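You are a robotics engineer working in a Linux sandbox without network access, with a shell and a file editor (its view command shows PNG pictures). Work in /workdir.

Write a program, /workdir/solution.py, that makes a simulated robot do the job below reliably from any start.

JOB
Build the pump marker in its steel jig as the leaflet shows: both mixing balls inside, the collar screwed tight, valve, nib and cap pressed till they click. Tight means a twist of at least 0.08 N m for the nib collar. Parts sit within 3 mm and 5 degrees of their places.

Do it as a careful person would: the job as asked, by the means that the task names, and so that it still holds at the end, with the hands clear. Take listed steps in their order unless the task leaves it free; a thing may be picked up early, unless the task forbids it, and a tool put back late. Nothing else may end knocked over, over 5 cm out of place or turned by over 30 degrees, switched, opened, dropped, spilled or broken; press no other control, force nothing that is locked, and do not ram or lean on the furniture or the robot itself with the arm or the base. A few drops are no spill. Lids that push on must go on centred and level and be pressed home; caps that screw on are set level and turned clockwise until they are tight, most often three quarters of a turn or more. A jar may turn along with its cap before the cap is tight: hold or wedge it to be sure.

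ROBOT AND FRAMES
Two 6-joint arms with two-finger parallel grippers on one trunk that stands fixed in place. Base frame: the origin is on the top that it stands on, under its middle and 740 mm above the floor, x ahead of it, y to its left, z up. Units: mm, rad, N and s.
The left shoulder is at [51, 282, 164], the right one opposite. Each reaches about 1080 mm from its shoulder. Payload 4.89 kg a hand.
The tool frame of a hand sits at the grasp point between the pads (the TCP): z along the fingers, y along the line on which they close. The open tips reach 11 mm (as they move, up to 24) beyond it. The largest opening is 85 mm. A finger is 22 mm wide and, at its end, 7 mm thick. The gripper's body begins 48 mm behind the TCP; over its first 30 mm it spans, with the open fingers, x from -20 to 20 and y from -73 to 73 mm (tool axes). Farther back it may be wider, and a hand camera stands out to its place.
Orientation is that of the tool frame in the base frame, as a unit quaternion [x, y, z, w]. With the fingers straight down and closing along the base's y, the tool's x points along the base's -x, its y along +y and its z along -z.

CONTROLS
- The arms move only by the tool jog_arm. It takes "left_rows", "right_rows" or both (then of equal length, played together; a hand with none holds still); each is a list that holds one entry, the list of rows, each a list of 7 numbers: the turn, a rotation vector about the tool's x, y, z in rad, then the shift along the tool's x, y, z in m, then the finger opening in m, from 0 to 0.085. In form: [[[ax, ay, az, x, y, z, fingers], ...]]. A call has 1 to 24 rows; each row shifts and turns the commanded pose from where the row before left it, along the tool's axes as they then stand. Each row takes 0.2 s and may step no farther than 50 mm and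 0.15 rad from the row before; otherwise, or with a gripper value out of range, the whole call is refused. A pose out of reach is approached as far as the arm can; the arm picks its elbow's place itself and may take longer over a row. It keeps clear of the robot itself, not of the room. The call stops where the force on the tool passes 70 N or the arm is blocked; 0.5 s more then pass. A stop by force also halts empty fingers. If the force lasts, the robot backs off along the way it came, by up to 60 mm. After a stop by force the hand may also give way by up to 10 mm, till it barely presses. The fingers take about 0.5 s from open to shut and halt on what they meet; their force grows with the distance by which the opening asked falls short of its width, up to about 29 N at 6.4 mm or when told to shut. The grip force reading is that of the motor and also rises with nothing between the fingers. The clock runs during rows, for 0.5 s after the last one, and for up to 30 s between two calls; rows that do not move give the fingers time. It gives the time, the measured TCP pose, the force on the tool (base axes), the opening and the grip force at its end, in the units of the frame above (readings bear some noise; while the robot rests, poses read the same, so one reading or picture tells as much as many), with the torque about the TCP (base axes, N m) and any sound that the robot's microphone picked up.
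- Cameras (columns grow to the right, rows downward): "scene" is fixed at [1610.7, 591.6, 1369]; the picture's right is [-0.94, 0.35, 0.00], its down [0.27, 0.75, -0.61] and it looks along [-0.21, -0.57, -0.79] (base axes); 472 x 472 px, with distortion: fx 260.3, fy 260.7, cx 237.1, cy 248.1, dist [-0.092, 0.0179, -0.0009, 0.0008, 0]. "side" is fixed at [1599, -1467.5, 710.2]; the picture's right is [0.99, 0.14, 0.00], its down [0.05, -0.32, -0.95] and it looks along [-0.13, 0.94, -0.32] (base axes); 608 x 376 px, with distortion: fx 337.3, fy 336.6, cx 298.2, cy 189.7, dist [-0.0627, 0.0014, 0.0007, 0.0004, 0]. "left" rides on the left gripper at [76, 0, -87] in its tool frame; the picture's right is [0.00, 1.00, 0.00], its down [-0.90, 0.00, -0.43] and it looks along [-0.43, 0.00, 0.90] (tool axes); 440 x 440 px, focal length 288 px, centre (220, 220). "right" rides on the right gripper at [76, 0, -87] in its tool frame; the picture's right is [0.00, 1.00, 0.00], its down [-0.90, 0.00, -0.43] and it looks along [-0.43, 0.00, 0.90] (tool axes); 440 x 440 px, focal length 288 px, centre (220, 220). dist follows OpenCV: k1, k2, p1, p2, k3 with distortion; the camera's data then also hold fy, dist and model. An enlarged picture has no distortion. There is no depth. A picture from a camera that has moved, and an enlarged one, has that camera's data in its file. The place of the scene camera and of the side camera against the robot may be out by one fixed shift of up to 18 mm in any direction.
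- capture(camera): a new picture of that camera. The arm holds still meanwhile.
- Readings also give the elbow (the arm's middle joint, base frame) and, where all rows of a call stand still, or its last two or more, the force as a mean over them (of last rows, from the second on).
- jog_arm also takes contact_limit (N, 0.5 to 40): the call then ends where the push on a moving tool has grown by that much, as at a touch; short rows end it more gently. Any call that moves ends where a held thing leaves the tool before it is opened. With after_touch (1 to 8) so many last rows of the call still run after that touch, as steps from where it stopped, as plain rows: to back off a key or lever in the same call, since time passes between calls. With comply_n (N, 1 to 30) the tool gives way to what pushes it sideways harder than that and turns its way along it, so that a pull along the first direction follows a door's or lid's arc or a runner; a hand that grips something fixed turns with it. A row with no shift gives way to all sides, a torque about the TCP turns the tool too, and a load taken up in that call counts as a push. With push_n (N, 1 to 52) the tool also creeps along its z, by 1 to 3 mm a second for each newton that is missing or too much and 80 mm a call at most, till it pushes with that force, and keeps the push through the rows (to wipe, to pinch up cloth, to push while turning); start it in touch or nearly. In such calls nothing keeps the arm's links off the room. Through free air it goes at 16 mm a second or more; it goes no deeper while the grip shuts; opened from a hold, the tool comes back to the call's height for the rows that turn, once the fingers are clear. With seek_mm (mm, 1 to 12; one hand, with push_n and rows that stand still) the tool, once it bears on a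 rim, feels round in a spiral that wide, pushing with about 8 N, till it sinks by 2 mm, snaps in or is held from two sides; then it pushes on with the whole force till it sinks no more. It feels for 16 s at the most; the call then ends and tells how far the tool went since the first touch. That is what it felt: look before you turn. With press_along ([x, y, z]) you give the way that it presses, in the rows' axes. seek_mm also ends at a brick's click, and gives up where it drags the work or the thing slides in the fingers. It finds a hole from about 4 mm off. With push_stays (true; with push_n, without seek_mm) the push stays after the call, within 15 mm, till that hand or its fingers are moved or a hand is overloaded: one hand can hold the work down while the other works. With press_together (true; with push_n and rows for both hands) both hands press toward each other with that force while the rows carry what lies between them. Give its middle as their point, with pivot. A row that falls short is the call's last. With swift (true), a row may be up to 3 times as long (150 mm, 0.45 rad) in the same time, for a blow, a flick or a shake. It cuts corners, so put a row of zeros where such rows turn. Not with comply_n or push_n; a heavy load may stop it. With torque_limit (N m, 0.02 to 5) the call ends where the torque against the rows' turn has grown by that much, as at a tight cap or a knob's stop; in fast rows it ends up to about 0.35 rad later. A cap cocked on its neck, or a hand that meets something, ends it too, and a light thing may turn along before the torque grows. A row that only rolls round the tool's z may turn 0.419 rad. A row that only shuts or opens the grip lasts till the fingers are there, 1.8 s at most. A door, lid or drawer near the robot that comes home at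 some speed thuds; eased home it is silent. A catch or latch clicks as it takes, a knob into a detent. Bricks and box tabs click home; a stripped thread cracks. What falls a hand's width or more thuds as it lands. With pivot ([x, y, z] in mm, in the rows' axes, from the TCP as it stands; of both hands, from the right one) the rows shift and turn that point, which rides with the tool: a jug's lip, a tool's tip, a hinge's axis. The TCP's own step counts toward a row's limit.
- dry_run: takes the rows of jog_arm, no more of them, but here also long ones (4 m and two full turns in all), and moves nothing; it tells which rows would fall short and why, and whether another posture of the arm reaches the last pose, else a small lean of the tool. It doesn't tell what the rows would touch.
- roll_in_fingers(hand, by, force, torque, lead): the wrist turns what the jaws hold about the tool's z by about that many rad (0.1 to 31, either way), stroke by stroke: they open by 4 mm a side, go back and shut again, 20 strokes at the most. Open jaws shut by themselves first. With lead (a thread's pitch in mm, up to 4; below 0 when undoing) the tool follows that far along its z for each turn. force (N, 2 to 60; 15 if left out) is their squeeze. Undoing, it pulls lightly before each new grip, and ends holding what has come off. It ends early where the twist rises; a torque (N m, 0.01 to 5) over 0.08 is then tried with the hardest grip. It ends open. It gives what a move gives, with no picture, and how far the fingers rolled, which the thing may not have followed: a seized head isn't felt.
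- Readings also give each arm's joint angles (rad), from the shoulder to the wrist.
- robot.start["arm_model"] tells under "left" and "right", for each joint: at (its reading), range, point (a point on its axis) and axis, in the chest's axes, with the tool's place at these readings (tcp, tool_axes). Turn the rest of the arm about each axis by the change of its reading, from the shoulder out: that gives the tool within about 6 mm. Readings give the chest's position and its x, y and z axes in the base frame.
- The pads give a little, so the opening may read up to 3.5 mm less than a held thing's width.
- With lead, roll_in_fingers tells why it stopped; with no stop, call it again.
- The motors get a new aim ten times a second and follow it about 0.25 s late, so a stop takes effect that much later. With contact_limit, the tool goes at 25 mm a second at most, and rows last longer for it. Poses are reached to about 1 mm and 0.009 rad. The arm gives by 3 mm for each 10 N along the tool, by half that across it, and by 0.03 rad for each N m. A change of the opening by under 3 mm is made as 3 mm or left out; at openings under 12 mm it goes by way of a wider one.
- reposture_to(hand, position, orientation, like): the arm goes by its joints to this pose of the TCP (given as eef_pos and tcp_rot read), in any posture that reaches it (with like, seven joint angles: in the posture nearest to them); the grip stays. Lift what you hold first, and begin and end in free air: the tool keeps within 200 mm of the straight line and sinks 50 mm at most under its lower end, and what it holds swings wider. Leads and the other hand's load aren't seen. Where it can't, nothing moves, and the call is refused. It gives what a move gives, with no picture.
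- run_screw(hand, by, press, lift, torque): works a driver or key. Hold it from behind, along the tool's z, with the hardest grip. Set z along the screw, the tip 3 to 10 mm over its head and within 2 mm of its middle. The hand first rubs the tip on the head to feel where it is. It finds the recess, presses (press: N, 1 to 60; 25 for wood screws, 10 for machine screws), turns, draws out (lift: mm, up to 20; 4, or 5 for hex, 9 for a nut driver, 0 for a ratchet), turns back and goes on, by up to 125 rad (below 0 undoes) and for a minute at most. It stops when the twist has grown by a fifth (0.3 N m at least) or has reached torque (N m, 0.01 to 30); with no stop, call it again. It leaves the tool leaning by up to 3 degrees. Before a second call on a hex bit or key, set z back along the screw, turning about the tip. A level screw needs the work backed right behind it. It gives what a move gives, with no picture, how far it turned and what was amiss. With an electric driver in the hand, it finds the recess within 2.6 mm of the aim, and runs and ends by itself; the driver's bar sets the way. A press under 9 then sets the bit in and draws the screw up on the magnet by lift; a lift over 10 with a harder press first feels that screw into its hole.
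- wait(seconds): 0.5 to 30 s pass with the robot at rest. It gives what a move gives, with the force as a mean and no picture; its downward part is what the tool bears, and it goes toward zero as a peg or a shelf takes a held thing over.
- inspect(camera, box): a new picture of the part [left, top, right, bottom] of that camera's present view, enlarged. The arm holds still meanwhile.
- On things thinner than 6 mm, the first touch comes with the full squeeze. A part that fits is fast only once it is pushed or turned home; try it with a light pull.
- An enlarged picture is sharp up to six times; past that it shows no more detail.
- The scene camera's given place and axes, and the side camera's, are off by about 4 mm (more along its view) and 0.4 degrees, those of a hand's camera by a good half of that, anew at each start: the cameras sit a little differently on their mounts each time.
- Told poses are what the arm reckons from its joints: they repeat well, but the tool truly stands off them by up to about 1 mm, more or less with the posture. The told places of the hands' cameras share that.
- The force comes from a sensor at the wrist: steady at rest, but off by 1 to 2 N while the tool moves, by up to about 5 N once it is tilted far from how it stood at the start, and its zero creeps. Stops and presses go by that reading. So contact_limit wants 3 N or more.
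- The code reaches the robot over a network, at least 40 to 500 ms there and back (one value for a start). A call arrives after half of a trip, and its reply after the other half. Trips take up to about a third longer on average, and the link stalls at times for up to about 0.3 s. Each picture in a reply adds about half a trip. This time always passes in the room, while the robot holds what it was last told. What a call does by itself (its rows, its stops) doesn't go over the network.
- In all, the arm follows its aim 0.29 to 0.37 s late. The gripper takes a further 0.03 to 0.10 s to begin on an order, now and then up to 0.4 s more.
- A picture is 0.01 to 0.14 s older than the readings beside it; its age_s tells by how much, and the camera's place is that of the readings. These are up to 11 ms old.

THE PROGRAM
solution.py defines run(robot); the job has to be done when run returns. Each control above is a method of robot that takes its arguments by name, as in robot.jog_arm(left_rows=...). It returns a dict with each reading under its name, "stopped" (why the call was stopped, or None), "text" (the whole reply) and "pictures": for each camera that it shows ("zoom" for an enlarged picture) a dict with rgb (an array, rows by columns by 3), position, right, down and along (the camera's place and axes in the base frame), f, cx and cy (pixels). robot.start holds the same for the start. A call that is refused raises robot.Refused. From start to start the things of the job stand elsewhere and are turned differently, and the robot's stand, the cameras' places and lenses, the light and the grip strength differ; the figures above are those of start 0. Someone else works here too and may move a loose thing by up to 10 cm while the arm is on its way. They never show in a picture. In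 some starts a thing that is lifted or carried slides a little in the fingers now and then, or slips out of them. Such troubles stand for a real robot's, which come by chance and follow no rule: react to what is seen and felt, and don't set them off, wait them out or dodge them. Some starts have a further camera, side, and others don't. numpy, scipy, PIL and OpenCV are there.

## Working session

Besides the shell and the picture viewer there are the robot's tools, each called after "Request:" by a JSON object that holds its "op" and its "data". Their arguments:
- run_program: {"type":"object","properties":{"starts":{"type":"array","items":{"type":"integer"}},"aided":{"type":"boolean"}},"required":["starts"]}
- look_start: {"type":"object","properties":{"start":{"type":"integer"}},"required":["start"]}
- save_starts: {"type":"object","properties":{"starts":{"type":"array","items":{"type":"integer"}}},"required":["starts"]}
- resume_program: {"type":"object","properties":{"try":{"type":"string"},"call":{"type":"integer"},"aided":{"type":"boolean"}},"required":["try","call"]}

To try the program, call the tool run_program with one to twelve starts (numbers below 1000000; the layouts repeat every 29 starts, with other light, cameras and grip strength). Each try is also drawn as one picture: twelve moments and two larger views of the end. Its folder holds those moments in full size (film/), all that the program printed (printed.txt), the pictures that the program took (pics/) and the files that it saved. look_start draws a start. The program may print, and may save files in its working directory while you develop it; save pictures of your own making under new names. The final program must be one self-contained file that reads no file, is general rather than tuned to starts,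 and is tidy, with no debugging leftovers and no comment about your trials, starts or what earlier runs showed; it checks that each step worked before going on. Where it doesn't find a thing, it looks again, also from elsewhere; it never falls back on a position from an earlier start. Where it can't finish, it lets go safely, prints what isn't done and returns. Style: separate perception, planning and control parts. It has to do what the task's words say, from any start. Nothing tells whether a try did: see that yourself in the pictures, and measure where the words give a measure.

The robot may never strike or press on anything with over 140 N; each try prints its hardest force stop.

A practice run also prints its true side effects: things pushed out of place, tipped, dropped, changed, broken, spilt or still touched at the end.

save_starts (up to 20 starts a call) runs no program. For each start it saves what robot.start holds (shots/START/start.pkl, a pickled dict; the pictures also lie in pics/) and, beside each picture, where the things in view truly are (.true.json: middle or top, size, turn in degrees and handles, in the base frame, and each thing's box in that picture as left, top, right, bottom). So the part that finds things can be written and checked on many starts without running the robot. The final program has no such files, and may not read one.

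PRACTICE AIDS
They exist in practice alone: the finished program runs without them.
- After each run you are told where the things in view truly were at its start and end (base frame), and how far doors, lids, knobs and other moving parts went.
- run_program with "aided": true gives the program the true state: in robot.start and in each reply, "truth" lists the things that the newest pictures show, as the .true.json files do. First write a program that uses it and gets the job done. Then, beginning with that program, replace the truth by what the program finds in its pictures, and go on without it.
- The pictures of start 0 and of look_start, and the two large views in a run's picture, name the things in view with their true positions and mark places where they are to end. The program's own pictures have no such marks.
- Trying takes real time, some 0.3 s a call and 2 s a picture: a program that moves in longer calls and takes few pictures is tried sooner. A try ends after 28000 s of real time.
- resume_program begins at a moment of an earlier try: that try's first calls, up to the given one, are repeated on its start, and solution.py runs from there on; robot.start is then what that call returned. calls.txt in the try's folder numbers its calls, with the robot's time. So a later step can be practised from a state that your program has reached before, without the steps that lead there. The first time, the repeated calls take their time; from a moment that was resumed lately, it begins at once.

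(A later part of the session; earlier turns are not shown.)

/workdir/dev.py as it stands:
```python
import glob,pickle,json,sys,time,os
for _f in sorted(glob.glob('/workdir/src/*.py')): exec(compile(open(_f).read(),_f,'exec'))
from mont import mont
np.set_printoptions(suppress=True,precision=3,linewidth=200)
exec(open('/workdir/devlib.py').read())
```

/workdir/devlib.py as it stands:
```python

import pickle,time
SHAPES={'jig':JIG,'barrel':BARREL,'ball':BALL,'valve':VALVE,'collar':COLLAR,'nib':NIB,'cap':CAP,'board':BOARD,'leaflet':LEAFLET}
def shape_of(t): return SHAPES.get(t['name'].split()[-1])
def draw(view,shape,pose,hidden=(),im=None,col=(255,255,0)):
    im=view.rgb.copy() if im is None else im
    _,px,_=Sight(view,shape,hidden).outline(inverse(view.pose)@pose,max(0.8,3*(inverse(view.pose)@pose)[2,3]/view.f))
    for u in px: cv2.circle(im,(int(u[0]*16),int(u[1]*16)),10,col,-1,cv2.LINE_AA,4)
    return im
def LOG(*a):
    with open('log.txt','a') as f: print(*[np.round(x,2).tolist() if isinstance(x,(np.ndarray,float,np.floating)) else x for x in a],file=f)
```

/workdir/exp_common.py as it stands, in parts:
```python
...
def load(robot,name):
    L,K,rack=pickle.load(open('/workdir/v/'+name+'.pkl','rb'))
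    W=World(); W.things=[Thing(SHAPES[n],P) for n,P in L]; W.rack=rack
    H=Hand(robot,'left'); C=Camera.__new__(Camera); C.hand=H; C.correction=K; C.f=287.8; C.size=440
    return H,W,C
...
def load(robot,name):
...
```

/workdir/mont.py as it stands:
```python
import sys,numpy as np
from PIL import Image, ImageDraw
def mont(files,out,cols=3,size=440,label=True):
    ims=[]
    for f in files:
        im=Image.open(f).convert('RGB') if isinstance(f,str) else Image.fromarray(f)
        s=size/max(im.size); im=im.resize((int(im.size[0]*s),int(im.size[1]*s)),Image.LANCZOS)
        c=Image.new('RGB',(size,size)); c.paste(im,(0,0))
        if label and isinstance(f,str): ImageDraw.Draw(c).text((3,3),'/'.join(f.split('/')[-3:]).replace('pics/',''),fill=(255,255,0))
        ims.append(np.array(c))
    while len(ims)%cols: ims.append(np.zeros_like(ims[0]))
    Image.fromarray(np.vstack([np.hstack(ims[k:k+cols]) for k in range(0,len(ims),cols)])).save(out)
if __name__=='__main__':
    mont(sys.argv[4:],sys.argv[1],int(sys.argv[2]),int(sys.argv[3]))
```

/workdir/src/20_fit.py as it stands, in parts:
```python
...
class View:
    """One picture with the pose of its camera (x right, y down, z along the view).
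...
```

View /workdir/v/a.png

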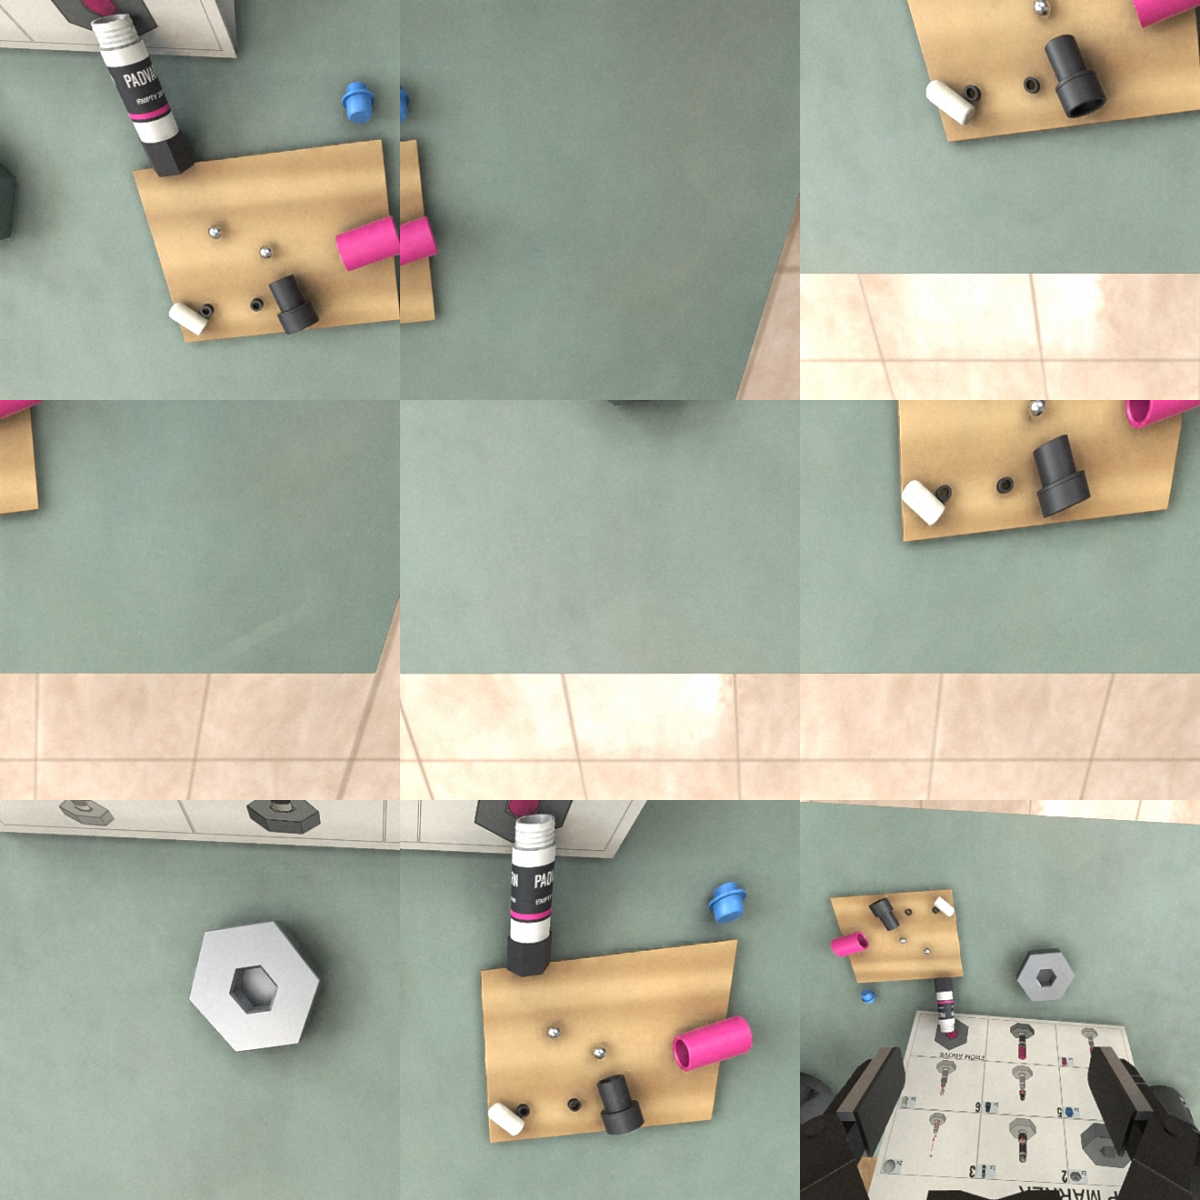

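Request:
{"op": "run_program", "data": {"starts": [116,117,119,121,122,123,124,125,126,127,128,129], "aided": true}}

```text
start 116: the program ran to its end; ended at 111 s after 85 calls; force stops 0; side effects: none; picture: runs/028_start116/film.png
truly, at the start (base frame, mm): steel marker jig middle [483.0, -121.0, 15.0], turned -45.0 degrees; marker barrel middle [493.0, 222.0, 58.0], turned 8.0 degrees; mixing ball middle [407.0, 201.0, 14.0], turned -125.0 degrees; mixing ball middle [487.0, 60.0, 14.0], turned -26.0 degrees; pump valve middle [465.0, 108.0, 19.0], turned 4.0 degrees; nib collar middle [388.0, 111.0, 23.0], turned -36.0 degrees; felt nib middle [513.0, 145.0, 16.0], turned 20.0 degrees; pump marker cap middle [400.0, 14.0, 16.0], turned -35.0 degrees; marker parts board middle [456.0, 140.0, 8.0], turned 89.0 degrees
truly, at the end (base frame, mm): steel marker jig middle [483.0, -121.0, 15.0], turned -45.0 degrees; marker barrel middle [493.0, 222.0, 58.0], turned 8.0 degrees; mixing ball middle [407.0, 201.0, 14.0], turned -125.0 degrees; mixing ball middle [487.0, 60.0, 14.0], turned -26.0 degrees; pump valve middle [465.0, 108.0, 19.0], turned 4.0 degrees; nib collar middle [388.0, 111.0, 23.0], turned -36.0 degrees; felt nib middle [513.0, 145.0, 16.0], turned 20.0 degrees; pump marker cap middle [400.0, 14.0, 16.0], turned -35.0 degrees; marker parts board middle [456.0, 140.0, 8.0], turned 89.0 degrees; pump marker leaflet middle [200.0, -62.0, 133.0], turned 97.0 degrees

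start 117: the program ran to its end; ended at 65 s after 59 calls; force stops 0; side effects: none; picture: runs/028_start117/film.png
truly, at the start (base frame, mm): steel marker jig middle [446.0, 65.0, 15.0], turned 8.0 degrees; marker barrel middle [442.0, 331.0, 58.0], turned 141.0 degrees; mixing ball middle [522.0, 192.0, 6.0], turned 72.0 degrees; mixing ball middle [528.0, 161.0, 6.0], turned -1.0 degrees; pump valve middle [472.0, 156.0, 19.0], turned 15.0 degrees; nib collar middle [389.0, 220.0, 23.0], turned -54.0 degrees; felt nib middle [543.0, 332.0, 8.0], turned 14.0 degrees; pump marker cap middle [378.0, 306.0, 24.0], turned -71.0 degrees; marker parts board middle [440.0, 235.0, 8.0], turned 90.0 degrees; pump marker leaflet middle [220.0, 86.0, 133.0], turned 86.0 degrees
truly, at the end (base frame, mm): steel marker jig middle [446.0, 65.0, 15.0], turned 8.0 degrees; marker barrel middle [442.0, 331.0, 58.0], turned 141.0 degrees; mixing ball middle [522.0, 192.0, 6.0], turned 72.0 degrees; mixing ball middle [528.0, 161.0, 6.0], turned -1.0 degrees; pump valve middle [472.0, 156.0, 19.0], turned 15.0 degrees; nib collar middle [389.0, 220.0, 23.0], turned -54.0 degrees; felt nib middle [543.0, 332.0, 8.0], turned 14.0 degrees; pump marker cap middle [378.0, 306.0, 24.0], turned -71.0 degrees; marker parts board middle [440.0, 235.0, 8.0], turned 90.0 degrees; pump marker leaflet middle [220.0, 86.0, 133.0], turned 86.0 degrees

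start 119: the program ran to its end; ended at 102 s after 85 calls; force stops 0; side effects: none; picture: runs/028_start119/film.png
truly, at the start (base frame, mm): steel marker jig middle [477.0, 4.0, 15.0], turned 100.0 degrees; marker barrel middle [441.0, 274.0, 58.0], turned -100.0 degrees; mixing ball middle [515.0, 323.0, 14.0], turned -99.0 degrees; nib collar middle [455.0, 159.0, 23.0], turned -83.0 degrees; felt nib middle [394.0, 349.0, 11.0], turned 105.0 degrees; pump marker cap middle [511.0, 402.0, 16.0], turned -146.0 degrees; pump marker leaflet middle [209.0, -56.0, 133.0], turned 99.0 degrees; marker parts board middle [440.0, 235.0, 8.0], turned 90.0 degrees
truly, at the end (base frame, mm): steel marker jig middle [477.0, 4.0, 15.0], turned 100.0 degrees; marker barrel middle [441.0, 274.0, 58.0], turned -100.0 degrees; mixing ball middle [357.0, 207.0, 6.0], turned -134.0 degrees; pump valve middle [370.0, 150.0, 19.0], turned 176.0 degrees; nib collar middle [455.0, 159.0, 23.0], turned -83.0 degrees; felt nib middle [394.0, 349.0, 11.0], turned 105.0 degrees; pump marker cap middle [511.0, 402.0, 16.0], turned -146.0 degrees; marker parts board middle [440.0, 235.0, 8.0], turned 90.0 degrees; pump marker leaflet middle [209.0, -56.0, 133.0], turned 99.0 degrees

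start 121: the program ran to its end; ended at 80 s after 81 calls; force stops 0; side effects: none; picture: runs/028_start121/film.png
truly, at the start (base frame, mm): steel marker jig middle [522.0, -71.0, 15.0], turned -168.0 degrees; marker barrel middle [395.0, -12.0, 14.0], turned 164.0 degrees; mixing ball middle [473.0, 167.0, 14.0], turned -17.0 degrees; mixing ball middle [527.0, 152.0, 14.0], turned 75.0 degrees; pump valve middle [403.0, 122.0, 11.0], turned -80.0 degrees; nib collar middle [547.0, 200.0, 23.0], turned -114.0 degrees; felt nib middle [412.0, 249.0, 8.0], turned -30.0 degrees; pump marker cap middle [461.0, 241.0, 22.0], turned 95.0 degrees; marker parts board middle [490.0, 135.0, 8.0], turned 90.0 degrees; pump marker leaflet middle [261.0, -40.0, 133.0], turned 89.0 degrees
truly, at the end (base frame, mm): steel marker jig middle [522.0, -71.0, 15.0], turned -168.0 degrees; marker barrel middle [395.0, -12.0, 14.0], turned 164.0 degrees; mixing ball middle [473.0, 167.0, 14.0], turned -17.0 degrees; mixing ball middle [527.0, 152.0, 14.0], turned 75.0 degrees; pump valve middle [403.0, 122.0, 11.0], turned -80.0 degrees; nib collar middle [547.0, 200.0, 23.0], turned -114.0 degrees; felt nib middle [412.0, 249.0, 8.0], turned -30.0 degrees; pump marker cap middle [461.0, 241.0, 22.0], turned 95.0 degrees; marker parts board middle [490.0, 135.0, 8.0], turned 90.0 degrees; pump marker leaflet middle [261.0, -40.0, 133.0], turned 89.0 degrees

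start 122: the program ran to its end; ended at 121 s after 81 calls; force stops 0; side effects: none; picture: runs/028_start122/film.png
truly, at the start (base frame, mm): steel marker jig middle [535.0, -46.0, 15.0], turned -95.0 degrees; marker barrel middle [487.0, 64.0, 58.0], turned -82.0 degrees; mixing ball middle [481.0, 235.0, 14.0], turned -139.0 degrees; mixing ball middle [526.0, 244.0, 14.0], turned 31.0 degrees; pump valve middle [513.0, 163.0, 19.0], turned -171.0 degrees; nib collar middle [461.0, 129.0, 23.0], turned 3.0 degrees; felt nib middle [436.0, 273.0, 8.0], turned -94.0 degrees; pump marker cap middle [315.0, 240.0, 16.0], turned 155.0 degrees; marker parts board middle [525.0, 150.0, 8.0], turned 107.0 degrees; pump marker leaflet middle [253.0, -122.0, 133.0], turned 85.0 degrees
truly, at the end (base frame, mm): steel marker jig middle [535.0, -46.0, 15.0], turned -95.0 degrees; marker barrel middle [487.0, 64.0, 58.0], turned -82.0 degrees; mixing ball middle [481.0, 235.0, 14.0], turned -139.0 degrees; mixing ball middle [526.0, 244.0, 14.0], turned 31.0 degrees; pump valve middle [513.0, 163.0, 19.0], turned -171.0 degrees; nib collar middle [461.0, 129.0, 23.0], turned 3.0 degrees; felt nib middle [436.0, 273.0, 8.0], turned -94.0 degrees; pump marker cap middle [315.0, 240.0, 16.0], turned 155.0 degrees; marker parts board middle [525.0, 150.0, 8.0], turned 107.0 degrees; pump marker leaflet middle [253.0, -122.0, 133.0], turned 85.0 degrees

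start 123: the program ran to its end; ended at 92 s after 83 calls; force stops 0; side effects: none; picture: runs/028_start123/film.png
truly, at the start (base frame, mm): steel marker jig middle [547.0, -68.0, 15.0], turned 104.0 degrees; marker barrel middle [488.0, 129.0, 58.0], turned -166.0 degrees; pump valve middle [509.0, 197.0, 19.0], turned -36.0 degrees; nib collar middle [395.0, 246.0, 18.0], turned 143.0 degrees; felt nib middle [577.0, 279.0, 12.0], turned -18.0 degrees; pump marker cap middle [510.0, 258.0, 24.0], turned -171.0 degrees; pump marker leaflet middle [248.0, -108.0, 133.0], turned 77.0 degrees; marker parts board middle [490.0, 185.0, 8.0], turned 90.0 degrees
truly, at the end (base frame, mm): steel marker jig middle [547.0, -68.0, 15.0], turned 104.0 degrees; marker barrel middle [488.0, 129.0, 58.0], turned -166.0 degrees; mixing ball middle [403.0, 151.0, 6.0], turned 2.0 degrees; mixing ball middle [550.0, 206.0, 14.0], turned -54.0 degrees; pump valve middle [509.0, 197.0, 19.0], turned -36.0 degrees; nib collar middle [395.0, 246.0, 18.0], turned 143.0 degrees; felt nib middle [577.0, 279.0, 12.0], turned -18.0 degrees; pump marker cap middle [510.0, 258.0, 24.0], turned -171.0 degrees; marker parts board middle [490.0, 185.0, 8.0], turned 90.0 degrees; pump marker leaflet middle [248.0, -108.0, 133.0], turned 77.0 degrees

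start 124: the program ran to its end; ended at 73 s after 67 calls; force stops 0; side effects: none; picture: runs/028_start124/film.png
truly, at the start (base frame, mm): steel marker jig middle [489.0, -88.0, 15.0], turned 68.0 degrees; marker barrel middle [332.0, 323.0, 14.0], turned 7.0 degrees; mixing ball middle [461.0, 103.0, 14.0], turned -107.0 degrees; mixing ball middle [437.0, 185.0, 14.0], turned 64.0 degrees; pump valve middle [533.0, 393.0, 11.0], turned -36.0 degrees; nib collar middle [392.0, 50.0, 23.0], turned 28.0 degrees; felt nib middle [352.0, 176.0, 11.0], turned 163.0 degrees; pump marker cap middle [410.0, 115.0, 24.0], turned 127.0 degrees; marker parts board middle [440.0, 135.0, 8.0], turned 90.0 degrees; pump marker leaflet middle [206.0, -43.0, 133.0], turned 86.0 degrees
truly, at the end (base frame, mm): steel marker jig middle [489.0, -88.0, 15.0], turned 68.0 degrees; marker barrel middle [332.0, 323.0, 14.0], turned 7.0 degrees; mixing ball middle [461.0, 103.0, 14.0], turned -107.0 degrees; mixing ball middle [437.0, 185.0, 14.0], turned 64.0 degrees; pump valve middle [533.0, 393.0, 11.0], turned -36.0 degrees; nib collar middle [392.0, 50.0, 23.0], turned 28.0 degrees; felt nib middle [352.0, 176.0, 11.0], turned 163.0 degrees; pump marker cap middle [410.0, 115.0, 24.0], turned 127.0 degrees; marker parts board middle [440.0, 135.0, 8.0], turned 90.0 degrees; pump marker leaflet middle [206.0, -43.0, 133.0], turned 86.0 degrees; address label middle [257.0, 445.0, -155.0], turned 90.0 degrees; label feeder middle [219.0, 445.0, -192.0], turned 90.0 degrees

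start 125: the program ran to its end; ended at 115 s after 83 calls; force stops 0; side effects: none; picture: runs/028_start125/film.png
truly, at the start (base frame, mm): steel marker jig middle [423.0, -92.0, 15.0], turned -100.0 degrees; marker barrel middle [517.0, 168.0, 58.0], turned -77.0 degrees; mixing ball middle [522.0, 98.0, 14.0], turned -45.0 degrees; pump valve middle [604.0, 209.0, 11.0], turned 93.0 degrees; nib collar middle [574.0, 67.0, 19.0], turned -23.0 degrees; felt nib middle [504.0, 221.0, 16.0], turned -112.0 degrees; pump marker cap middle [332.0, 253.0, 16.0], turned -11.0 degrees; marker parts board middle [491.0, 137.0, 8.0], turned 91.0 degrees; pump marker leaflet middle [239.0, -102.0, 133.0], turned 88.0 degrees
truly, at the end (base frame, mm): steel marker jig middle [423.0, -92.0, 15.0], turned -100.0 degrees; marker barrel middle [517.0, 168.0, 58.0], turned -77.0 degrees; mixing ball middle [246.0, 184.0, 6.0], turned 104.0 degrees; mixing ball middle [522.0, 98.0, 14.0], turned -45.0 degrees; pump valve middle [604.0, 209.0, 11.0], turned 93.0 degrees; nib collar middle [574.0, 67.0, 19.0], turned -23.0 degrees; felt nib middle [504.0, 221.0, 16.0], turned -112.0 degrees; pump marker cap middle [332.0, 253.0, 16.0], turned -11.0 degrees; marker parts board middle [491.0, 137.0, 8.0], turned 91.0 degrees; pump marker leaflet middle [239.0, -102.0, 133.0], turned 88.0 degrees

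start 126: the program ran to its end; ended at 99 s after 77 calls; force stops 0; side effects: none; picture: runs/028_start126/film.png
truly, at the start (base frame, mm): steel marker jig middle [507.0, -55.0, 15.0], turned 117.0 degrees; marker barrel middle [618.0, 152.0, 14.0], turned 84.0 degrees; mixing ball middle [454.0, 120.0, 14.0], turned -28.0 degrees; mixing ball middle [482.0, 193.0, 14.0], turned 11.0 degrees; pump valve middle [402.0, 289.0, 11.0], turned -88.0 degrees; nib collar middle [387.0, 162.0, 15.0], turned -179.0 degrees; felt nib middle [545.0, 260.0, 16.0], turned 8.0 degrees; pump marker cap middle [372.0, 253.0, 16.0], turned 117.0 degrees; marker parts board middle [483.0, 173.0, 8.0], turned 92.0 degrees; pump marker leaflet middle [258.0, -42.0, 133.0], turned 85.0 degrees
truly, at the end (base frame, mm): steel marker jig middle [507.0, -55.0, 15.0], turned 117.0 degrees; marker barrel middle [618.0, 152.0, 14.0], turned 84.0 degrees; mixing ball middle [454.0, 120.0, 14.0], turned -28.0 degrees; mixing ball middle [482.0, 193.0, 14.0], turned 11.0 degrees; pump valve middle [402.0, 289.0, 11.0], turned -88.0 degrees; nib collar middle [387.0, 162.0, 15.0], turned -179.0 degrees; felt nib middle [545.0, 260.0, 16.0], turned 8.0 degrees; pump marker cap middle [372.0, 253.0, 16.0], turned 117.0 degrees; marker parts board middle [483.0, 173.0, 8.0], turned 92.0 degrees; pump marker leaflet middle [258.0, -42.0, 133.0], turned 85.0 degrees

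start 127: the program ran to its end; ended at 85 s after 81 calls; force stops 0; side effects: none; picture: runs/028_start127/film.png
truly, at the start (base frame, mm): steel marker jig middle [529.0, -88.0, 15.0], turned 48.0 degrees; marker barrel middle [495.0, 87.0, 58.0], turned 147.0 degrees; mixing ball middle [546.0, 195.0, 14.0], turned -72.0 degrees; mixing ball middle [420.0, 224.0, 14.0], turned 67.0 degrees; pump valve middle [402.0, 59.0, 11.0], turned 108.0 degrees; nib collar middle [493.0, 209.0, 23.0], turned 165.0 degrees; felt nib middle [543.0, 266.0, 8.0], turned 134.0 degrees; pump marker cap middle [399.0, 137.0, 20.0], turned -117.0 degrees; marker parts board middle [490.0, 135.0, 8.0], turned 90.0 degrees; pump marker leaflet middle [248.0, -82.0, 133.0], turned 87.0 degrees
truly, at the end (base frame, mm): steel marker jig middle [529.0, -88.0, 15.0], turned 48.0 degrees; marker barrel middle [495.0, 87.0, 58.0], turned 147.0 degrees; mixing ball middle [546.0, 195.0, 14.0], turned -72.0 degrees; mixing ball middle [420.0, 224.0, 14.0], turned 67.0 degrees; pump valve middle [402.0, 59.0, 11.0], turned 108.0 degrees; nib collar middle [493.0, 209.0, 23.0], turned 165.0 degrees; felt nib middle [543.0, 266.0, 8.0], turned 134.0 degrees; pump marker cap middle [399.0, 137.0, 20.0], turned -117.0 degrees; marker parts board middle [490.0, 135.0, 8.0], turned 90.0 degrees; pump marker leaflet middle [248.0, -82.0, 133.0], turned 87.0 degrees

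start 128: the program ran to its end; ended at 107 s after 71 calls; force stops 0; side effects: none; picture: runs/028_start128/film.png
truly, at the start (base frame, mm): steel marker jig middle [394.0, -78.0, 15.0], turned 56.0 degrees; marker barrel middle [394.0, 65.0, 58.0], turned 86.0 degrees; mixing ball middle [303.0, 62.0, 6.0], turned 103.0 degrees; mixing ball middle [515.0, 192.0, 14.0], turned -119.0 degrees; pump valve middle [507.0, 85.0, 19.0], turned -72.0 degrees; nib collar middle [508.0, 313.0, 15.0], turned 13.0 degrees; pump marker cap middle [348.0, 218.0, 20.0], turned 102.0 degrees; pump marker leaflet middle [204.0, -112.0, 133.0], turned 91.0 degrees; marker parts board middle [439.0, 127.0, 8.0], turned 86.0 degrees
truly, at the end (base frame, mm): steel marker jig middle [394.0, -78.0, 15.0], turned 56.0 degrees; marker barrel middle [394.0, 65.0, 58.0], turned 86.0 degrees; mixing ball middle [303.0, 62.0, 6.0], turned 103.0 degrees; mixing ball middle [515.0, 192.0, 14.0], turned -119.0 degrees; pump valve middle [507.0, 85.0, 19.0], turned -72.0 degrees; nib collar middle [508.0, 313.0, 15.0], turned 13.0 degrees; felt nib middle [385.0, 264.0, 8.0], turned -68.0 degrees; pump marker cap middle [348.0, 218.0, 20.0], turned 102.0 degrees; marker parts board middle [439.0, 127.0, 8.0], turned 86.0 degrees; pump marker leaflet middle [204.0, -112.0, 133.0], turned 91.0 degrees

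start 129: the program ran to its end; ended at 90 s after 79 calls; force stops 0; side effects: none; picture: runs/028_start129/film.png
truly, at the start (base frame, mm): steel marker jig middle [484.0, -75.0, 15.0], turned -10.0 degrees; marker barrel middle [329.0, 116.0, 14.0], turned -138.0 degrees; mixing ball middle [468.0, 57.0, 14.0], turned -57.0 degrees; mixing ball middle [433.0, 160.0, 14.0], turned -76.0 degrees; pump valve middle [513.0, 184.0, 19.0], turned -8.0 degrees; nib collar middle [423.0, 188.0, 23.0], turned -128.0 degrees; felt nib middle [523.0, 235.0, 8.0], turned 146.0 degrees; pump marker cap middle [366.0, 222.0, 15.0], turned 167.0 degrees; marker parts board middle [454.0, 128.0, 8.0], turned 82.0 degrees; pump marker leaflet middle [192.0, -67.0, 133.0], turned 91.0 degrees
truly, at the end (base frame, mm): steel marker jig middle [484.0, -75.0, 15.0], turned -10.0 degrees; marker barrel middle [329.0, 116.0, 14.0], turned -138.0 degrees; mixing ball middle [468.0, 57.0, 14.0], turned -57.0 degrees; mixing ball middle [433.0, 160.0, 14.0], turned -76.0 degrees; pump valve middle [513.0, 184.0, 19.0], turned -8.0 degrees; nib collar middle [423.0, 188.0, 23.0], turned -128.0 degrees; felt nib middle [523.0, 235.0, 8.0], turned 146.0 degrees; pump marker cap middle [366.0, 222.0, 15.0], turned 167.0 degrees; marker parts board middle [454.0, 128.0, 8.0], turned 82.0 degrees; pump marker leaflet middle [192.0, -67.0, 133.0], turned 91.0 degrees
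```

Request:
{"op": "run_program", "data": {"starts": [130,131,132,133,134,135,136,137,138,139,140,141], "aided": true}}

```text
start 130: the program ran to its end; ended at 121 s after 85 calls; force stops 0; side effects: none; picture: runs/029_start130/film.png
truly, at the start (base frame, mm): steel marker jig middle [458.0, -47.0, 15.0], turned -78.0 degrees; marker barrel middle [454.0, 168.0, 58.0], turned -22.0 degrees; mixing ball middle [471.0, 121.0, 14.0], turned -4.0 degrees; pump valve middle [450.0, 65.0, 19.0], turned -107.0 degrees; nib collar middle [398.0, 156.0, 23.0], turned 127.0 degrees; felt nib middle [504.0, 184.0, 16.0], turned 35.0 degrees; pump marker cap middle [393.0, 248.0, 20.0], turned 26.0 degrees; marker parts board middle [440.0, 135.0, 8.0], turned 90.0 degrees; pump marker leaflet middle [191.0, -78.0, 133.0], turned 86.0 degrees
truly, at the end (base frame, mm): steel marker jig middle [458.0, -47.0, 15.0], turned -78.0 degrees; marker barrel middle [454.0, 168.0, 58.0], turned -22.0 degrees; mixing ball middle [471.0, 121.0, 14.0], turned -4.0 degrees; mixing ball middle [365.0, 105.0, 14.0], turned -30.0 degrees; pump valve middle [450.0, 65.0, 19.0], turned -107.0 degrees; nib collar middle [398.0, 156.0, 23.0], turned 127.0 degrees; felt nib middle [504.0, 184.0, 16.0], turned 35.0 degrees; pump marker cap middle [393.0, 248.0, 20.0], turned 26.0 degrees; marker parts board middle [440.0, 135.0, 8.0], turned 90.0 degrees; pump marker leaflet middle [191.0, -78.0, 133.0], turned 86.0 degrees

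start 131: the program ran to its end; ended at 96 s after 75 calls; force stops 0; side effects: none; picture: runs/029_start131/film.png
truly, at the start (base frame, mm): steel marker jig middle [477.0, -107.0, 15.0], turned 65.0 degrees; marker barrel middle [481.0, 240.0, 58.0], turned -102.0 degrees; pump valve middle [544.0, 102.0, 11.0], turned -100.0 degrees; nib collar middle [398.0, 53.0, 23.0], turned -76.0 degrees; felt nib middle [477.0, 295.0, 8.0], turned 52.0 degrees; pump marker cap middle [468.0, 66.0, 23.0], turned 98.0 degrees; marker parts board middle [436.0, 147.0, 8.0], turned 100.0 degrees; pump marker leaflet middle [189.0, -85.0, 133.0], turned 93.0 degrees
truly, at the end (base frame, mm): steel marker jig middle [477.0, -107.0, 15.0], turned 65.0 degrees; marker barrel middle [481.0, 240.0, 58.0], turned -102.0 degrees; mixing ball middle [433.0, 176.0, 14.0], turned 68.0 degrees; pump valve middle [544.0, 102.0, 11.0], turned -100.0 degrees; nib collar middle [398.0, 53.0, 23.0], turned -76.0 degrees; felt nib middle [477.0, 295.0, 8.0], turned 52.0 degrees; pump marker cap middle [468.0, 66.0, 23.0], turned 98.0 degrees; marker parts board middle [436.0, 147.0, 8.0], turned 100.0 degrees

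start 132: the program ran to its end; ended at 77 s after 77 calls; force stops 0; side effects: none; picture: runs/029_start132/film.png
truly, at the start (base frame, mm): steel marker jig middle [510.0, -99.0, 15.0], turned -25.0 degrees; marker barrel middle [486.0, 55.0, 58.0], turned -171.0 degrees; mixing ball middle [575.0, 155.0, 14.0], turned 43.0 degrees; mixing ball middle [536.0, 127.0, 14.0], turned -158.0 degrees; pump valve middle [616.0, 181.0, 19.0], turned -147.0 degrees; nib collar middle [621.0, 241.0, 18.0], turned 41.0 degrees; felt nib middle [570.0, 218.0, 16.0], turned -104.0 degrees; pump marker cap middle [487.0, 210.0, 23.0], turned -97.0 degrees; marker parts board middle [546.0, 122.0, 8.0], turned 88.0 degrees; pump marker leaflet middle [304.0, -25.0, 133.0], turned 88.0 degrees
truly, at the end (base frame, mm): steel marker jig middle [510.0, -99.0, 15.0], turned -25.0 degrees; marker barrel middle [486.0, 55.0, 58.0], turned -171.0 degrees; mixing ball middle [575.0, 155.0, 14.0], turned 43.0 degrees; mixing ball middle [536.0, 127.0, 14.0], turned -158.0 degrees; pump valve middle [616.0, 181.0, 19.0], turned -147.0 degrees; nib collar middle [621.0, 241.0, 18.0], turned 41.0 degrees; felt nib middle [570.0, 218.0, 16.0], turned -104.0 degrees; pump marker cap middle [487.0, 210.0, 23.0], turned -97.0 degrees; marker parts board middle [546.0, 122.0, 8.0], turned 88.0 degrees; pump marker leaflet middle [304.0, -25.0, 133.0], turned 88.0 degrees

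start 133: the program ran to its end; ended at 89 s after 87 calls; force stops 0; side effects: none; picture: runs/029_start133/film.png
truly, at the start (base frame, mm): steel marker jig middle [391.0, -99.0, 15.0], turned -129.0 degrees; marker barrel middle [528.0, 90.0, 58.0], turned 162.0 degrees; mixing ball middle [453.0, 156.0, 14.0], turned -159.0 degrees; mixing ball middle [477.0, 128.0, 14.0], turned 125.0 degrees; pump valve middle [382.0, 153.0, 19.0], turned -62.0 degrees; nib collar middle [478.0, 75.0, 23.0], turned 66.0 degrees; felt nib middle [377.0, 230.0, 16.0], turned 25.0 degrees; pump marker cap middle [425.0, 206.0, 24.0], turned 71.0 degrees; marker parts board middle [451.0, 141.0, 8.0], turned 98.0 degrees; pump marker leaflet middle [193.0, -79.0, 133.0], turned 93.0 degrees
truly, at the end (base frame, mm): steel marker jig middle [391.0, -99.0, 15.0], turned -129.0 degrees; marker barrel middle [528.0, 90.0, 58.0], turned 162.0 degrees; mixing ball middle [453.0, 156.0, 14.0], turned -159.0 degrees; mixing ball middle [477.0, 128.0, 14.0], turned 125.0 degrees; pump valve middle [382.0, 153.0, 19.0], turned -62.0 degrees; nib collar middle [478.0, 75.0, 23.0], turned 66.0 degrees; felt nib middle [377.0, 230.0, 16.0], turned 25.0 degrees; pump marker cap middle [425.0, 206.0, 24.0], turned 71.0 degrees; marker parts board middle [451.0, 141.0, 8.0], turned 98.0 degrees; pump marker leaflet middle [193.0, -79.0, 133.0], turned 93.0 degrees

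start 134: the program ran to its end; ended at 83 s after 73 calls; force stops 0; side effects: none; picture: runs/029_start134/film.png
truly, at the start (base frame, mm): steel marker jig middle [566.0, -129.0, 15.0], turned -24.0 degrees; marker barrel middle [551.0, 308.0, 14.0], turned 1.0 degrees; mixing ball middle [546.0, 167.0, 14.0], turned 36.0 degrees; mixing ball middle [622.0, 76.0, 6.0], turned 124.0 degrees; pump valve middle [451.0, 42.0, 11.0], turned 127.0 degrees; nib collar middle [560.0, 47.0, 23.0], turned -90.0 degrees; felt nib middle [467.0, 256.0, 8.0], turned 94.0 degrees; pump marker cap middle [416.0, 164.0, 16.0], turned -163.0 degrees; pump marker leaflet middle [291.0, -35.0, 133.0], turned 87.0 degrees; marker parts board middle [540.0, 135.0, 8.0], turned 90.0 degrees
truly, at the end (base frame, mm): steel marker jig middle [566.0, -129.0, 15.0], turned -24.0 degrees; marker barrel middle [551.0, 308.0, 14.0], turned 1.0 degrees; mixing ball middle [546.0, 167.0, 14.0], turned 36.0 degrees; mixing ball middle [622.0, 76.0, 6.0], turned 124.0 degrees; pump valve middle [451.0, 42.0, 11.0], turned 127.0 degrees; nib collar middle [560.0, 47.0, 23.0], turned -90.0 degrees; felt nib middle [467.0, 256.0, 8.0], turned 94.0 degrees; pump marker cap middle [416.0, 164.0, 16.0], turned -163.0 degrees; marker parts board middle [540.0, 135.0, 8.0], turned 90.0 degrees; pump marker leaflet middle [291.0, -35.0, 133.0], turned 87.0 degrees

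start 135: the program ran to its end; ended at 89 s after 81 calls; force stops 0; side effects: none; picture: runs/029_start135/film.png
truly, at the start (base frame, mm): steel marker jig middle [430.0, -45.0, 15.0], turned 76.0 degrees; marker barrel middle [427.0, 89.0, 58.0], turned -138.0 degrees; mixing ball middle [577.0, 233.0, 6.0], turned -9.0 degrees; mixing ball middle [523.0, 125.0, 14.0], turned -170.0 degrees; pump valve middle [490.0, 130.0, 19.0], turned 92.0 degrees; nib collar middle [334.0, 294.0, 15.0], turned -6.0 degrees; felt nib middle [493.0, 318.0, 8.0], turned -84.0 degrees; pump marker cap middle [555.0, 120.0, 24.0], turned -178.0 degrees; marker parts board middle [490.0, 185.0, 8.0], turned 90.0 degrees; pump marker leaflet middle [252.0, -27.0, 133.0], turned 90.0 degrees
truly, at the end (base frame, mm): steel marker jig middle [430.0, -45.0, 15.0], turned 76.0 degrees; marker barrel middle [427.0, 89.0, 58.0], turned -138.0 degrees; mixing ball middle [577.0, 233.0, 6.0], turned -9.0 degrees; mixing ball middle [523.0, 125.0, 14.0], turned -170.0 degrees; pump valve middle [490.0, 130.0, 19.0], turned 92.0 degrees; nib collar middle [334.0, 294.0, 15.0], turned -6.0 degrees; felt nib middle [493.0, 318.0, 8.0], turned -84.0 degrees; pump marker cap middle [555.0, 120.0, 24.0], turned -178.0 degrees; marker parts board middle [490.0, 185.0, 8.0], turned 90.0 degrees; pump marker leaflet middle [252.0, -27.0, 133.0], turned 90.0 degrees

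start 136: the program ran to its end; ended at 102 s after 85 calls; force stops 0; side effects: none; picture: runs/029_start136/film.png
truly, at the start (base frame, mm): steel marker jig middle [383.0, -110.0, 15.0], turned 65.0 degrees; marker barrel middle [441.0, 72.0, 58.0], turned -116.0 degrees; mixing ball middle [378.0, 249.0, 6.0], turned -167.0 degrees; mixing ball middle [506.0, 193.0, 14.0], turned 85.0 degrees; pump valve middle [461.0, 171.0, 19.0], turned -82.0 degrees; nib collar middle [393.0, 199.0, 23.0], turned -30.0 degrees; felt nib middle [345.0, 161.0, 8.0], turned -35.0 degrees; pump marker cap middle [359.0, 54.0, 20.0], turned 134.0 degrees; marker parts board middle [451.0, 128.0, 8.0], turned 89.0 degrees; pump marker leaflet middle [193.0, -54.0, 133.0], turned 92.0 degrees; first print browser page middle [187.0, 642.0, 553.0], turned to -44.0 degrees (shut -55.0, open 55.0)
truly, at the end (base frame, mm): steel marker jig middle [383.0, -110.0, 15.0], turned 65.0 degrees; marker barrel middle [441.0, 72.0, 58.0], turned -116.0 degrees; mixing ball middle [378.0, 249.0, 6.0], turned -167.0 degrees; mixing ball middle [506.0, 193.0, 14.0], turned 85.0 degrees; pump valve middle [461.0, 171.0, 19.0], turned -82.0 degrees; nib collar middle [393.0, 199.0, 23.0], turned -30.0 degrees; felt nib middle [345.0, 161.0, 8.0], turned -35.0 degrees; pump marker cap middle [359.0, 54.0, 20.0], turned 134.0 degrees; marker parts board middle [451.0, 128.0, 8.0], turned 89.0 degrees; pump marker leaflet middle [193.0, -54.0, 133.0], turned 92.0 degrees
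truly, parts that move: first print browser page turns from -55 (shut) to 55 (open) degrees: -44 at the start, -44 to -44 on the way, -44 at the end

start 137: the program ran to its end; ended at 103 s after 85 calls; force stops 0; side effects: none; picture: runs/029_start137/film.png
truly, at the start (base frame, mm): steel marker jig middle [534.0, -42.0, 15.0], turned 165.0 degrees; marker barrel middle [562.0, 63.0, 58.0], turned -104.0 degrees; mixing ball middle [621.0, 178.0, 6.0], turned 156.0 degrees; mixing ball middle [451.0, 226.0, 6.0], turned 52.0 degrees; pump valve middle [542.0, 121.0, 19.0], turned 67.0 degrees; nib collar middle [547.0, 209.0, 23.0], turned -132.0 degrees; felt nib middle [459.0, 75.0, 14.0], turned -180.0 degrees; pump marker cap middle [496.0, 229.0, 24.0], turned 5.0 degrees; marker parts board middle [540.0, 135.0, 8.0], turned 90.0 degrees; pump marker leaflet middle [305.0, -11.0, 133.0], turned 88.0 degrees
truly, at the end (base frame, mm): steel marker jig middle [534.0, -42.0, 15.0], turned 165.0 degrees; marker barrel middle [562.0, 63.0, 58.0], turned -104.0 degrees; mixing ball middle [621.0, 178.0, 6.0], turned 156.0 degrees; mixing ball middle [451.0, 226.0, 6.0], turned 52.0 degrees; pump valve middle [542.0, 121.0, 19.0], turned 67.0 degrees; nib collar middle [547.0, 209.0, 23.0], turned -132.0 degrees; felt nib middle [459.0, 75.0, 14.0], turned -180.0 degrees; pump marker cap middle [496.0, 229.0, 24.0], turned 5.0 degrees; marker parts board middle [540.0, 135.0, 8.0], turned 90.0 degrees; pump marker leaflet middle [305.0, -11.0, 133.0], turned 88.0 degrees

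start 138: the program ran to its end; ended at 108 s after 83 calls; force stops 0; side effects: none; picture: runs/029_start138/film.png
truly, at the start (base frame, mm): steel marker jig middle [475.0, 27.0, 15.0], turned -89.0 degrees; marker barrel middle [342.0, 36.0, 14.0], turned 63.0 degrees; nib collar middle [447.0, 172.0, 23.0], turned -66.0 degrees; felt nib middle [403.0, 262.0, 16.0], turned -176.0 degrees; pump marker cap middle [536.0, 295.0, 16.0], turned 31.0 degrees; marker parts board middle [440.0, 185.0, 8.0], turned 90.0 degrees; pump marker leaflet middle [193.0, -32.0, 133.0], turned 86.0 degrees
truly, at the end (base frame, mm): steel marker jig middle [475.0, 27.0, 15.0], turned -89.0 degrees; marker barrel middle [342.0, 36.0, 14.0], turned 63.0 degrees; mixing ball middle [524.0, 211.0, 6.0], turned -119.0 degrees; mixing ball middle [371.0, 255.0, 14.0], turned -79.0 degrees; pump valve middle [369.0, 216.0, 19.0], turned -99.0 degrees; nib collar middle [447.0, 172.0, 23.0], turned -66.0 degrees; felt nib middle [403.0, 262.0, 16.0], turned -176.0 degrees; pump marker cap middle [536.0, 295.0, 16.0], turned 31.0 degrees; marker parts board middle [440.0, 185.0, 8.0], turned 90.0 degrees; pump marker leaflet middle [193.0, -32.0, 133.0], turned 86.0 degrees; turntable foot middle [210.0, 85.0, -194.0], turned 90.0 degrees

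start 139: the program ran to its end; ended at 84 s after 73 calls; force stops 0; side effects: none; picture: runs/029_start139/film.png
truly, at the start (base frame, mm): steel marker jig middle [395.0, -19.0, 15.0], turned 86.0 degrees; marker barrel middle [443.0, 252.0, 58.0], turned -11.0 degrees; mixing ball middle [515.0, 370.0, 6.0], turned 26.0 degrees; mixing ball middle [601.0, 175.0, 6.0], turned -93.0 degrees; pump valve middle [355.0, 142.0, 11.0], turned -91.0 degrees; nib collar middle [460.0, 182.0, 23.0], turned -93.0 degrees; felt nib middle [483.0, 295.0, 13.0], turned 77.0 degrees; pump marker cap middle [367.0, 260.0, 24.0], turned 172.0 degrees; pump marker leaflet middle [215.0, 7.0, 133.0], turned 89.0 degrees; marker parts board middle [440.0, 185.0, 8.0], turned 90.0 degrees; first print browser page middle [187.0, 692.0, 553.0], turned to -44.0 degrees (shut -55.0, open 55.0)
truly, at the end (base frame, mm): steel marker jig middle [395.0, -19.0, 15.0], turned 86.0 degrees; marker barrel middle [443.0, 252.0, 58.0], turned -11.0 degrees; mixing ball middle [601.0, 175.0, 6.0], turned -93.0 degrees; pump valve middle [355.0, 142.0, 11.0], turned -91.0 degrees; nib collar middle [460.0, 182.0, 23.0], turned -93.0 degrees; felt nib middle [483.0, 295.0, 13.0], turned 77.0 degrees; pump marker cap middle [367.0, 260.0, 24.0], turned 172.0 degrees; marker parts board middle [440.0, 185.0, 8.0], turned 90.0 degrees; pump marker leaflet middle [215.0, 7.0, 133.0], turned 89.0 degrees
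truly, parts that move: first print browser page turns from -55 (shut) to 55 (open) degrees: -44 at the start, -44 to -44 on the way, -44 at the end

start 140: the program ran to its end; ended at 55 s after 37 calls; force stops 0; side effects: none; picture: runs/029_start140/film.png
truly, at the start (base frame, mm): steel marker jig middle [443.0, 1.0, 15.0], turned -152.0 degrees; marker barrel middle [371.0, 171.0, 58.0], turned 1.0 degrees; mixing ball middle [351.0, 274.0, 6.0], turned -138.0 degrees; mixing ball middle [526.0, 318.0, 6.0], turned 172.0 degrees; pump valve middle [428.0, 348.0, 11.0], turned 4.0 degrees; nib collar middle [491.0, 196.0, 23.0], turned 88.0 degrees; felt nib middle [527.0, 265.0, 8.0], turned -91.0 degrees; pump marker cap middle [404.0, 289.0, 24.0], turned 16.0 degrees; pump marker leaflet middle [194.0, 41.0, 133.0], turned 88.0 degrees; marker parts board middle [440.0, 235.0, 8.0], turned 90.0 degrees
truly, at the end (base frame, mm): steel marker jig middle [443.0, 1.0, 15.0], turned -152.0 degrees; marker barrel middle [371.0, 171.0, 58.0], turned 1.0 degrees; mixing ball middle [351.0, 274.0, 6.0], turned -138.0 degrees; pump valve middle [428.0, 348.0, 11.0], turned 4.0 degrees; nib collar middle [491.0, 196.0, 23.0], turned 88.0 degrees; felt nib middle [527.0, 265.0, 8.0], turned -91.0 degrees; pump marker cap middle [404.0, 289.0, 24.0], turned 16.0 degrees; marker parts board middle [440.0, 235.0, 8.0], turned 90.0 degrees; pump marker leaflet middle [194.0, 41.0, 133.0], turned 88.0 degrees

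start 141: the program ran to its end; ended at 110 s after 79 calls; force stops 0; side effects: none; picture: runs/029_start141/film.png
truly, at the start (base frame, mm): steel marker jig middle [484.0, -115.0, 15.0], turned -151.0 degrees; marker barrel middle [473.0, -16.0, 14.0], turned -3.0 degrees; mixing ball middle [577.0, 247.0, 6.0], turned 84.0 degrees; mixing ball middle [617.0, 242.0, 6.0], turned -109.0 degrees; pump valve middle [594.0, 86.0, 19.0], turned -161.0 degrees; nib collar middle [531.0, 73.0, 23.0], turned -153.0 degrees; felt nib middle [547.0, 157.0, 16.0], turned -27.0 degrees; pump marker cap middle [513.0, 228.0, 23.0], turned -45.0 degrees; marker parts board middle [540.0, 135.0, 8.0], turned 90.0 degrees; pump marker leaflet middle [297.0, -24.0, 133.0], turned 90.0 degrees
truly, at the end (base frame, mm): steel marker jig middle [484.0, -115.0, 15.0], turned -151.0 degrees; marker barrel middle [473.0, -16.0, 14.0], turned -3.0 degrees; mixing ball middle [577.0, 247.0, 6.0], turned 84.0 degrees; mixing ball middle [617.0, 242.0, 6.0], turned -109.0 degrees; pump valve middle [594.0, 86.0, 19.0], turned -161.0 degrees; nib collar middle [531.0, 73.0, 23.0], turned -153.0 degrees; felt nib middle [547.0, 157.0, 16.0], turned -27.0 degrees; pump marker cap middle [513.0, 228.0, 23.0], turned -45.0 degrees; marker parts board middle [540.0, 135.0, 8.0], turned 90.0 degrees; pump marker leaflet middle [297.0, -24.0, 133.0], turned 90.0 degrees
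```

Request:
{"op": "run_program", "data": {"starts": [142,143,144], "aided": true}}

```text
start 142: the program ran to its end; ended at 96 s after 87 calls; force stops 0; side effects: none; picture: runs/030_start142/film.png
truly, at the start (base frame, mm): steel marker jig middle [518.0, -62.0, 15.0], turned 76.0 degrees; marker barrel middle [467.0, 196.0, 58.0], turned 76.0 degrees; mixing ball middle [489.0, 102.0, 14.0], turned -14.0 degrees; mixing ball middle [492.0, 272.0, 14.0], turned -149.0 degrees; pump valve middle [404.0, 193.0, 11.0], turned 12.0 degrees; nib collar middle [575.0, 131.0, 19.0], turned -5.0 degrees; felt nib middle [548.0, 196.0, 16.0], turned 121.0 degrees; pump marker cap middle [427.0, 147.0, 24.0], turned -43.0 degrees; marker parts board middle [490.0, 185.0, 8.0], turned 90.0 degrees; pump marker leaflet middle [241.0, 5.0, 133.0], turned 88.0 degrees
truly, at the end (base frame, mm): steel marker jig middle [518.0, -62.0, 15.0], turned 76.0 degrees; marker barrel middle [467.0, 196.0, 58.0], turned 76.0 degrees; mixing ball middle [489.0, 102.0, 14.0], turned -14.0 degrees; mixing ball middle [492.0, 272.0, 14.0], turned -149.0 degrees; pump valve middle [404.0, 193.0, 11.0], turned 12.0 degrees; nib collar middle [575.0, 131.0, 19.0], turned -5.0 degrees; felt nib middle [548.0, 196.0, 16.0], turned 121.0 degrees; pump marker cap middle [427.0, 147.0, 24.0], turned -43.0 degrees; marker parts board middle [490.0, 185.0, 8.0], turned 90.0 degrees; pump marker leaflet middle [241.0, 5.0, 133.0], turned 88.0 degrees

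start 143: the program ran to its end; ended at 100 s after 77 calls; force stops 0; side effects: none; picture: runs/030_start143/film.png
truly, at the start (base frame, mm): steel marker jig middle [495.0, -71.0, 15.0], turned -133.0 degrees; marker barrel middle [510.0, 198.0, 58.0], turned 22.0 degrees; mixing ball middle [406.0, 96.0, 6.0], turned 85.0 degrees; mixing ball middle [606.0, 216.0, 6.0], turned 128.0 degrees; pump valve middle [598.0, 136.0, 19.0], turned 89.0 degrees; nib collar middle [451.0, 173.0, 21.0], turned -177.0 degrees; felt nib middle [563.0, 311.0, 8.0], turned 47.0 degrees; pump marker cap middle [455.0, 335.0, 16.0], turned -83.0 degrees; pump marker leaflet middle [305.0, -16.0, 133.0], turned 91.0 degrees; marker parts board middle [528.0, 165.0, 8.0], turned 96.0 degrees
truly, at the end (base frame, mm): steel marker jig middle [495.0, -71.0, 15.0], turned -133.0 degrees; marker barrel middle [510.0, 198.0, 58.0], turned 22.0 degrees; mixing ball middle [406.0, 96.0, 6.0], turned 85.0 degrees; mixing ball middle [606.0, 216.0, 6.0], turned 128.0 degrees; pump valve middle [598.0, 136.0, 19.0], turned 89.0 degrees; nib collar middle [451.0, 173.0, 21.0], turned -177.0 degrees; felt nib middle [563.0, 311.0, 8.0], turned 47.0 degrees; pump marker cap middle [455.0, 335.0, 16.0], turned -83.0 degrees; marker parts board middle [528.0, 165.0, 8.0], turned 96.0 degrees; pump marker leaflet middle [305.0, -16.0, 133.0], turned 91.0 degrees

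start 144: the program ran to its end; ended at 97 s after 79 calls; force stops 0; side effects: none; picture: runs/030_start144/film.png
truly, at the start (base frame, mm): steel marker jig middle [384.0, -82.0, 15.0], turned -155.0 degrees; marker barrel middle [323.0, 77.0, 34.0], turned -73.0 degrees; mixing ball middle [506.0, 285.0, 14.0], turned -19.0 degrees; pump valve middle [455.0, 103.0, 19.0], turned 58.0 degrees; nib collar middle [401.0, 201.0, 23.0], turned -137.0 degrees; felt nib middle [455.0, 142.0, 16.0], turned -125.0 degrees; pump marker cap middle [400.0, 250.0, 32.0], turned 90.0 degrees; marker parts board middle [440.0, 185.0, 8.0], turned 90.0 degrees; pump marker leaflet middle [198.0, -2.0, 133.0], turned 89.0 degrees
truly, at the end (base frame, mm): steel marker jig middle [384.0, -82.0, 15.0], turned -155.0 degrees; marker barrel middle [323.0, 77.0, 34.0], turned -73.0 degrees; mixing ball middle [506.0, 285.0, 14.0], turned -19.0 degrees; pump valve middle [455.0, 103.0, 19.0], turned 58.0 degrees; nib collar middle [401.0, 201.0, 23.0], turned -137.0 degrees; felt nib middle [455.0, 142.0, 16.0], turned -125.0 degrees; pump marker cap middle [400.0, 250.0, 32.0], turned 90.0 degrees; marker parts board middle [440.0, 185.0, 8.0], turned 90.0 degrees; pump marker leaflet middle [198.0, -2.0, 133.0], turned 89.0 degrees
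```

```bash
cd /workdir
cat >> devlib.py <<'E'
def load_data(start):
    import glob
    L,data,T=pickle.load(open(sorted(glob.glob('/workdir/runs/*_start%d/data.pkl'%start))[-1],'rb')); out=[]
    for tag,png,told,f,c,hands in data:
        v=View(dict(rgb=cv2.imdecode(png,1),right=told[:3,0],down=told[:3,1],along=told[:3,2],position=told[:3,3],f=f,cx=c[0]+.5,cy=c[1]+.5),hands=hands)
        out.append((tag,v))
    return L,out
E
cat > t3.py <<'E'
exec(open('dev.py').read())
ims=[]
for s in range(116,145):
    L,D=load_data(s)
    n=sum('ball' in t['name'] for t in L)
    if len(L)!=10 or n!=2: print(s,len(L),n,[ (t['name'][-6:],t['centre']) for t in L if 'ball' in t['name']])
    ims.append(cv2.resize(D[0][1].rgb,(220,220),interpolation=cv2.INTER_AREA))
ims.append(ims[0]*0)
cv2.imwrite('v/a.png',np.vstack([np.hstack(ims[i*6:i*6+6]) for i in range(5)])[...,::-1])
E
python3 t3.py
```

```text
144 9 1 [('g ball', [506.0, 285.0, 14.0])]
```

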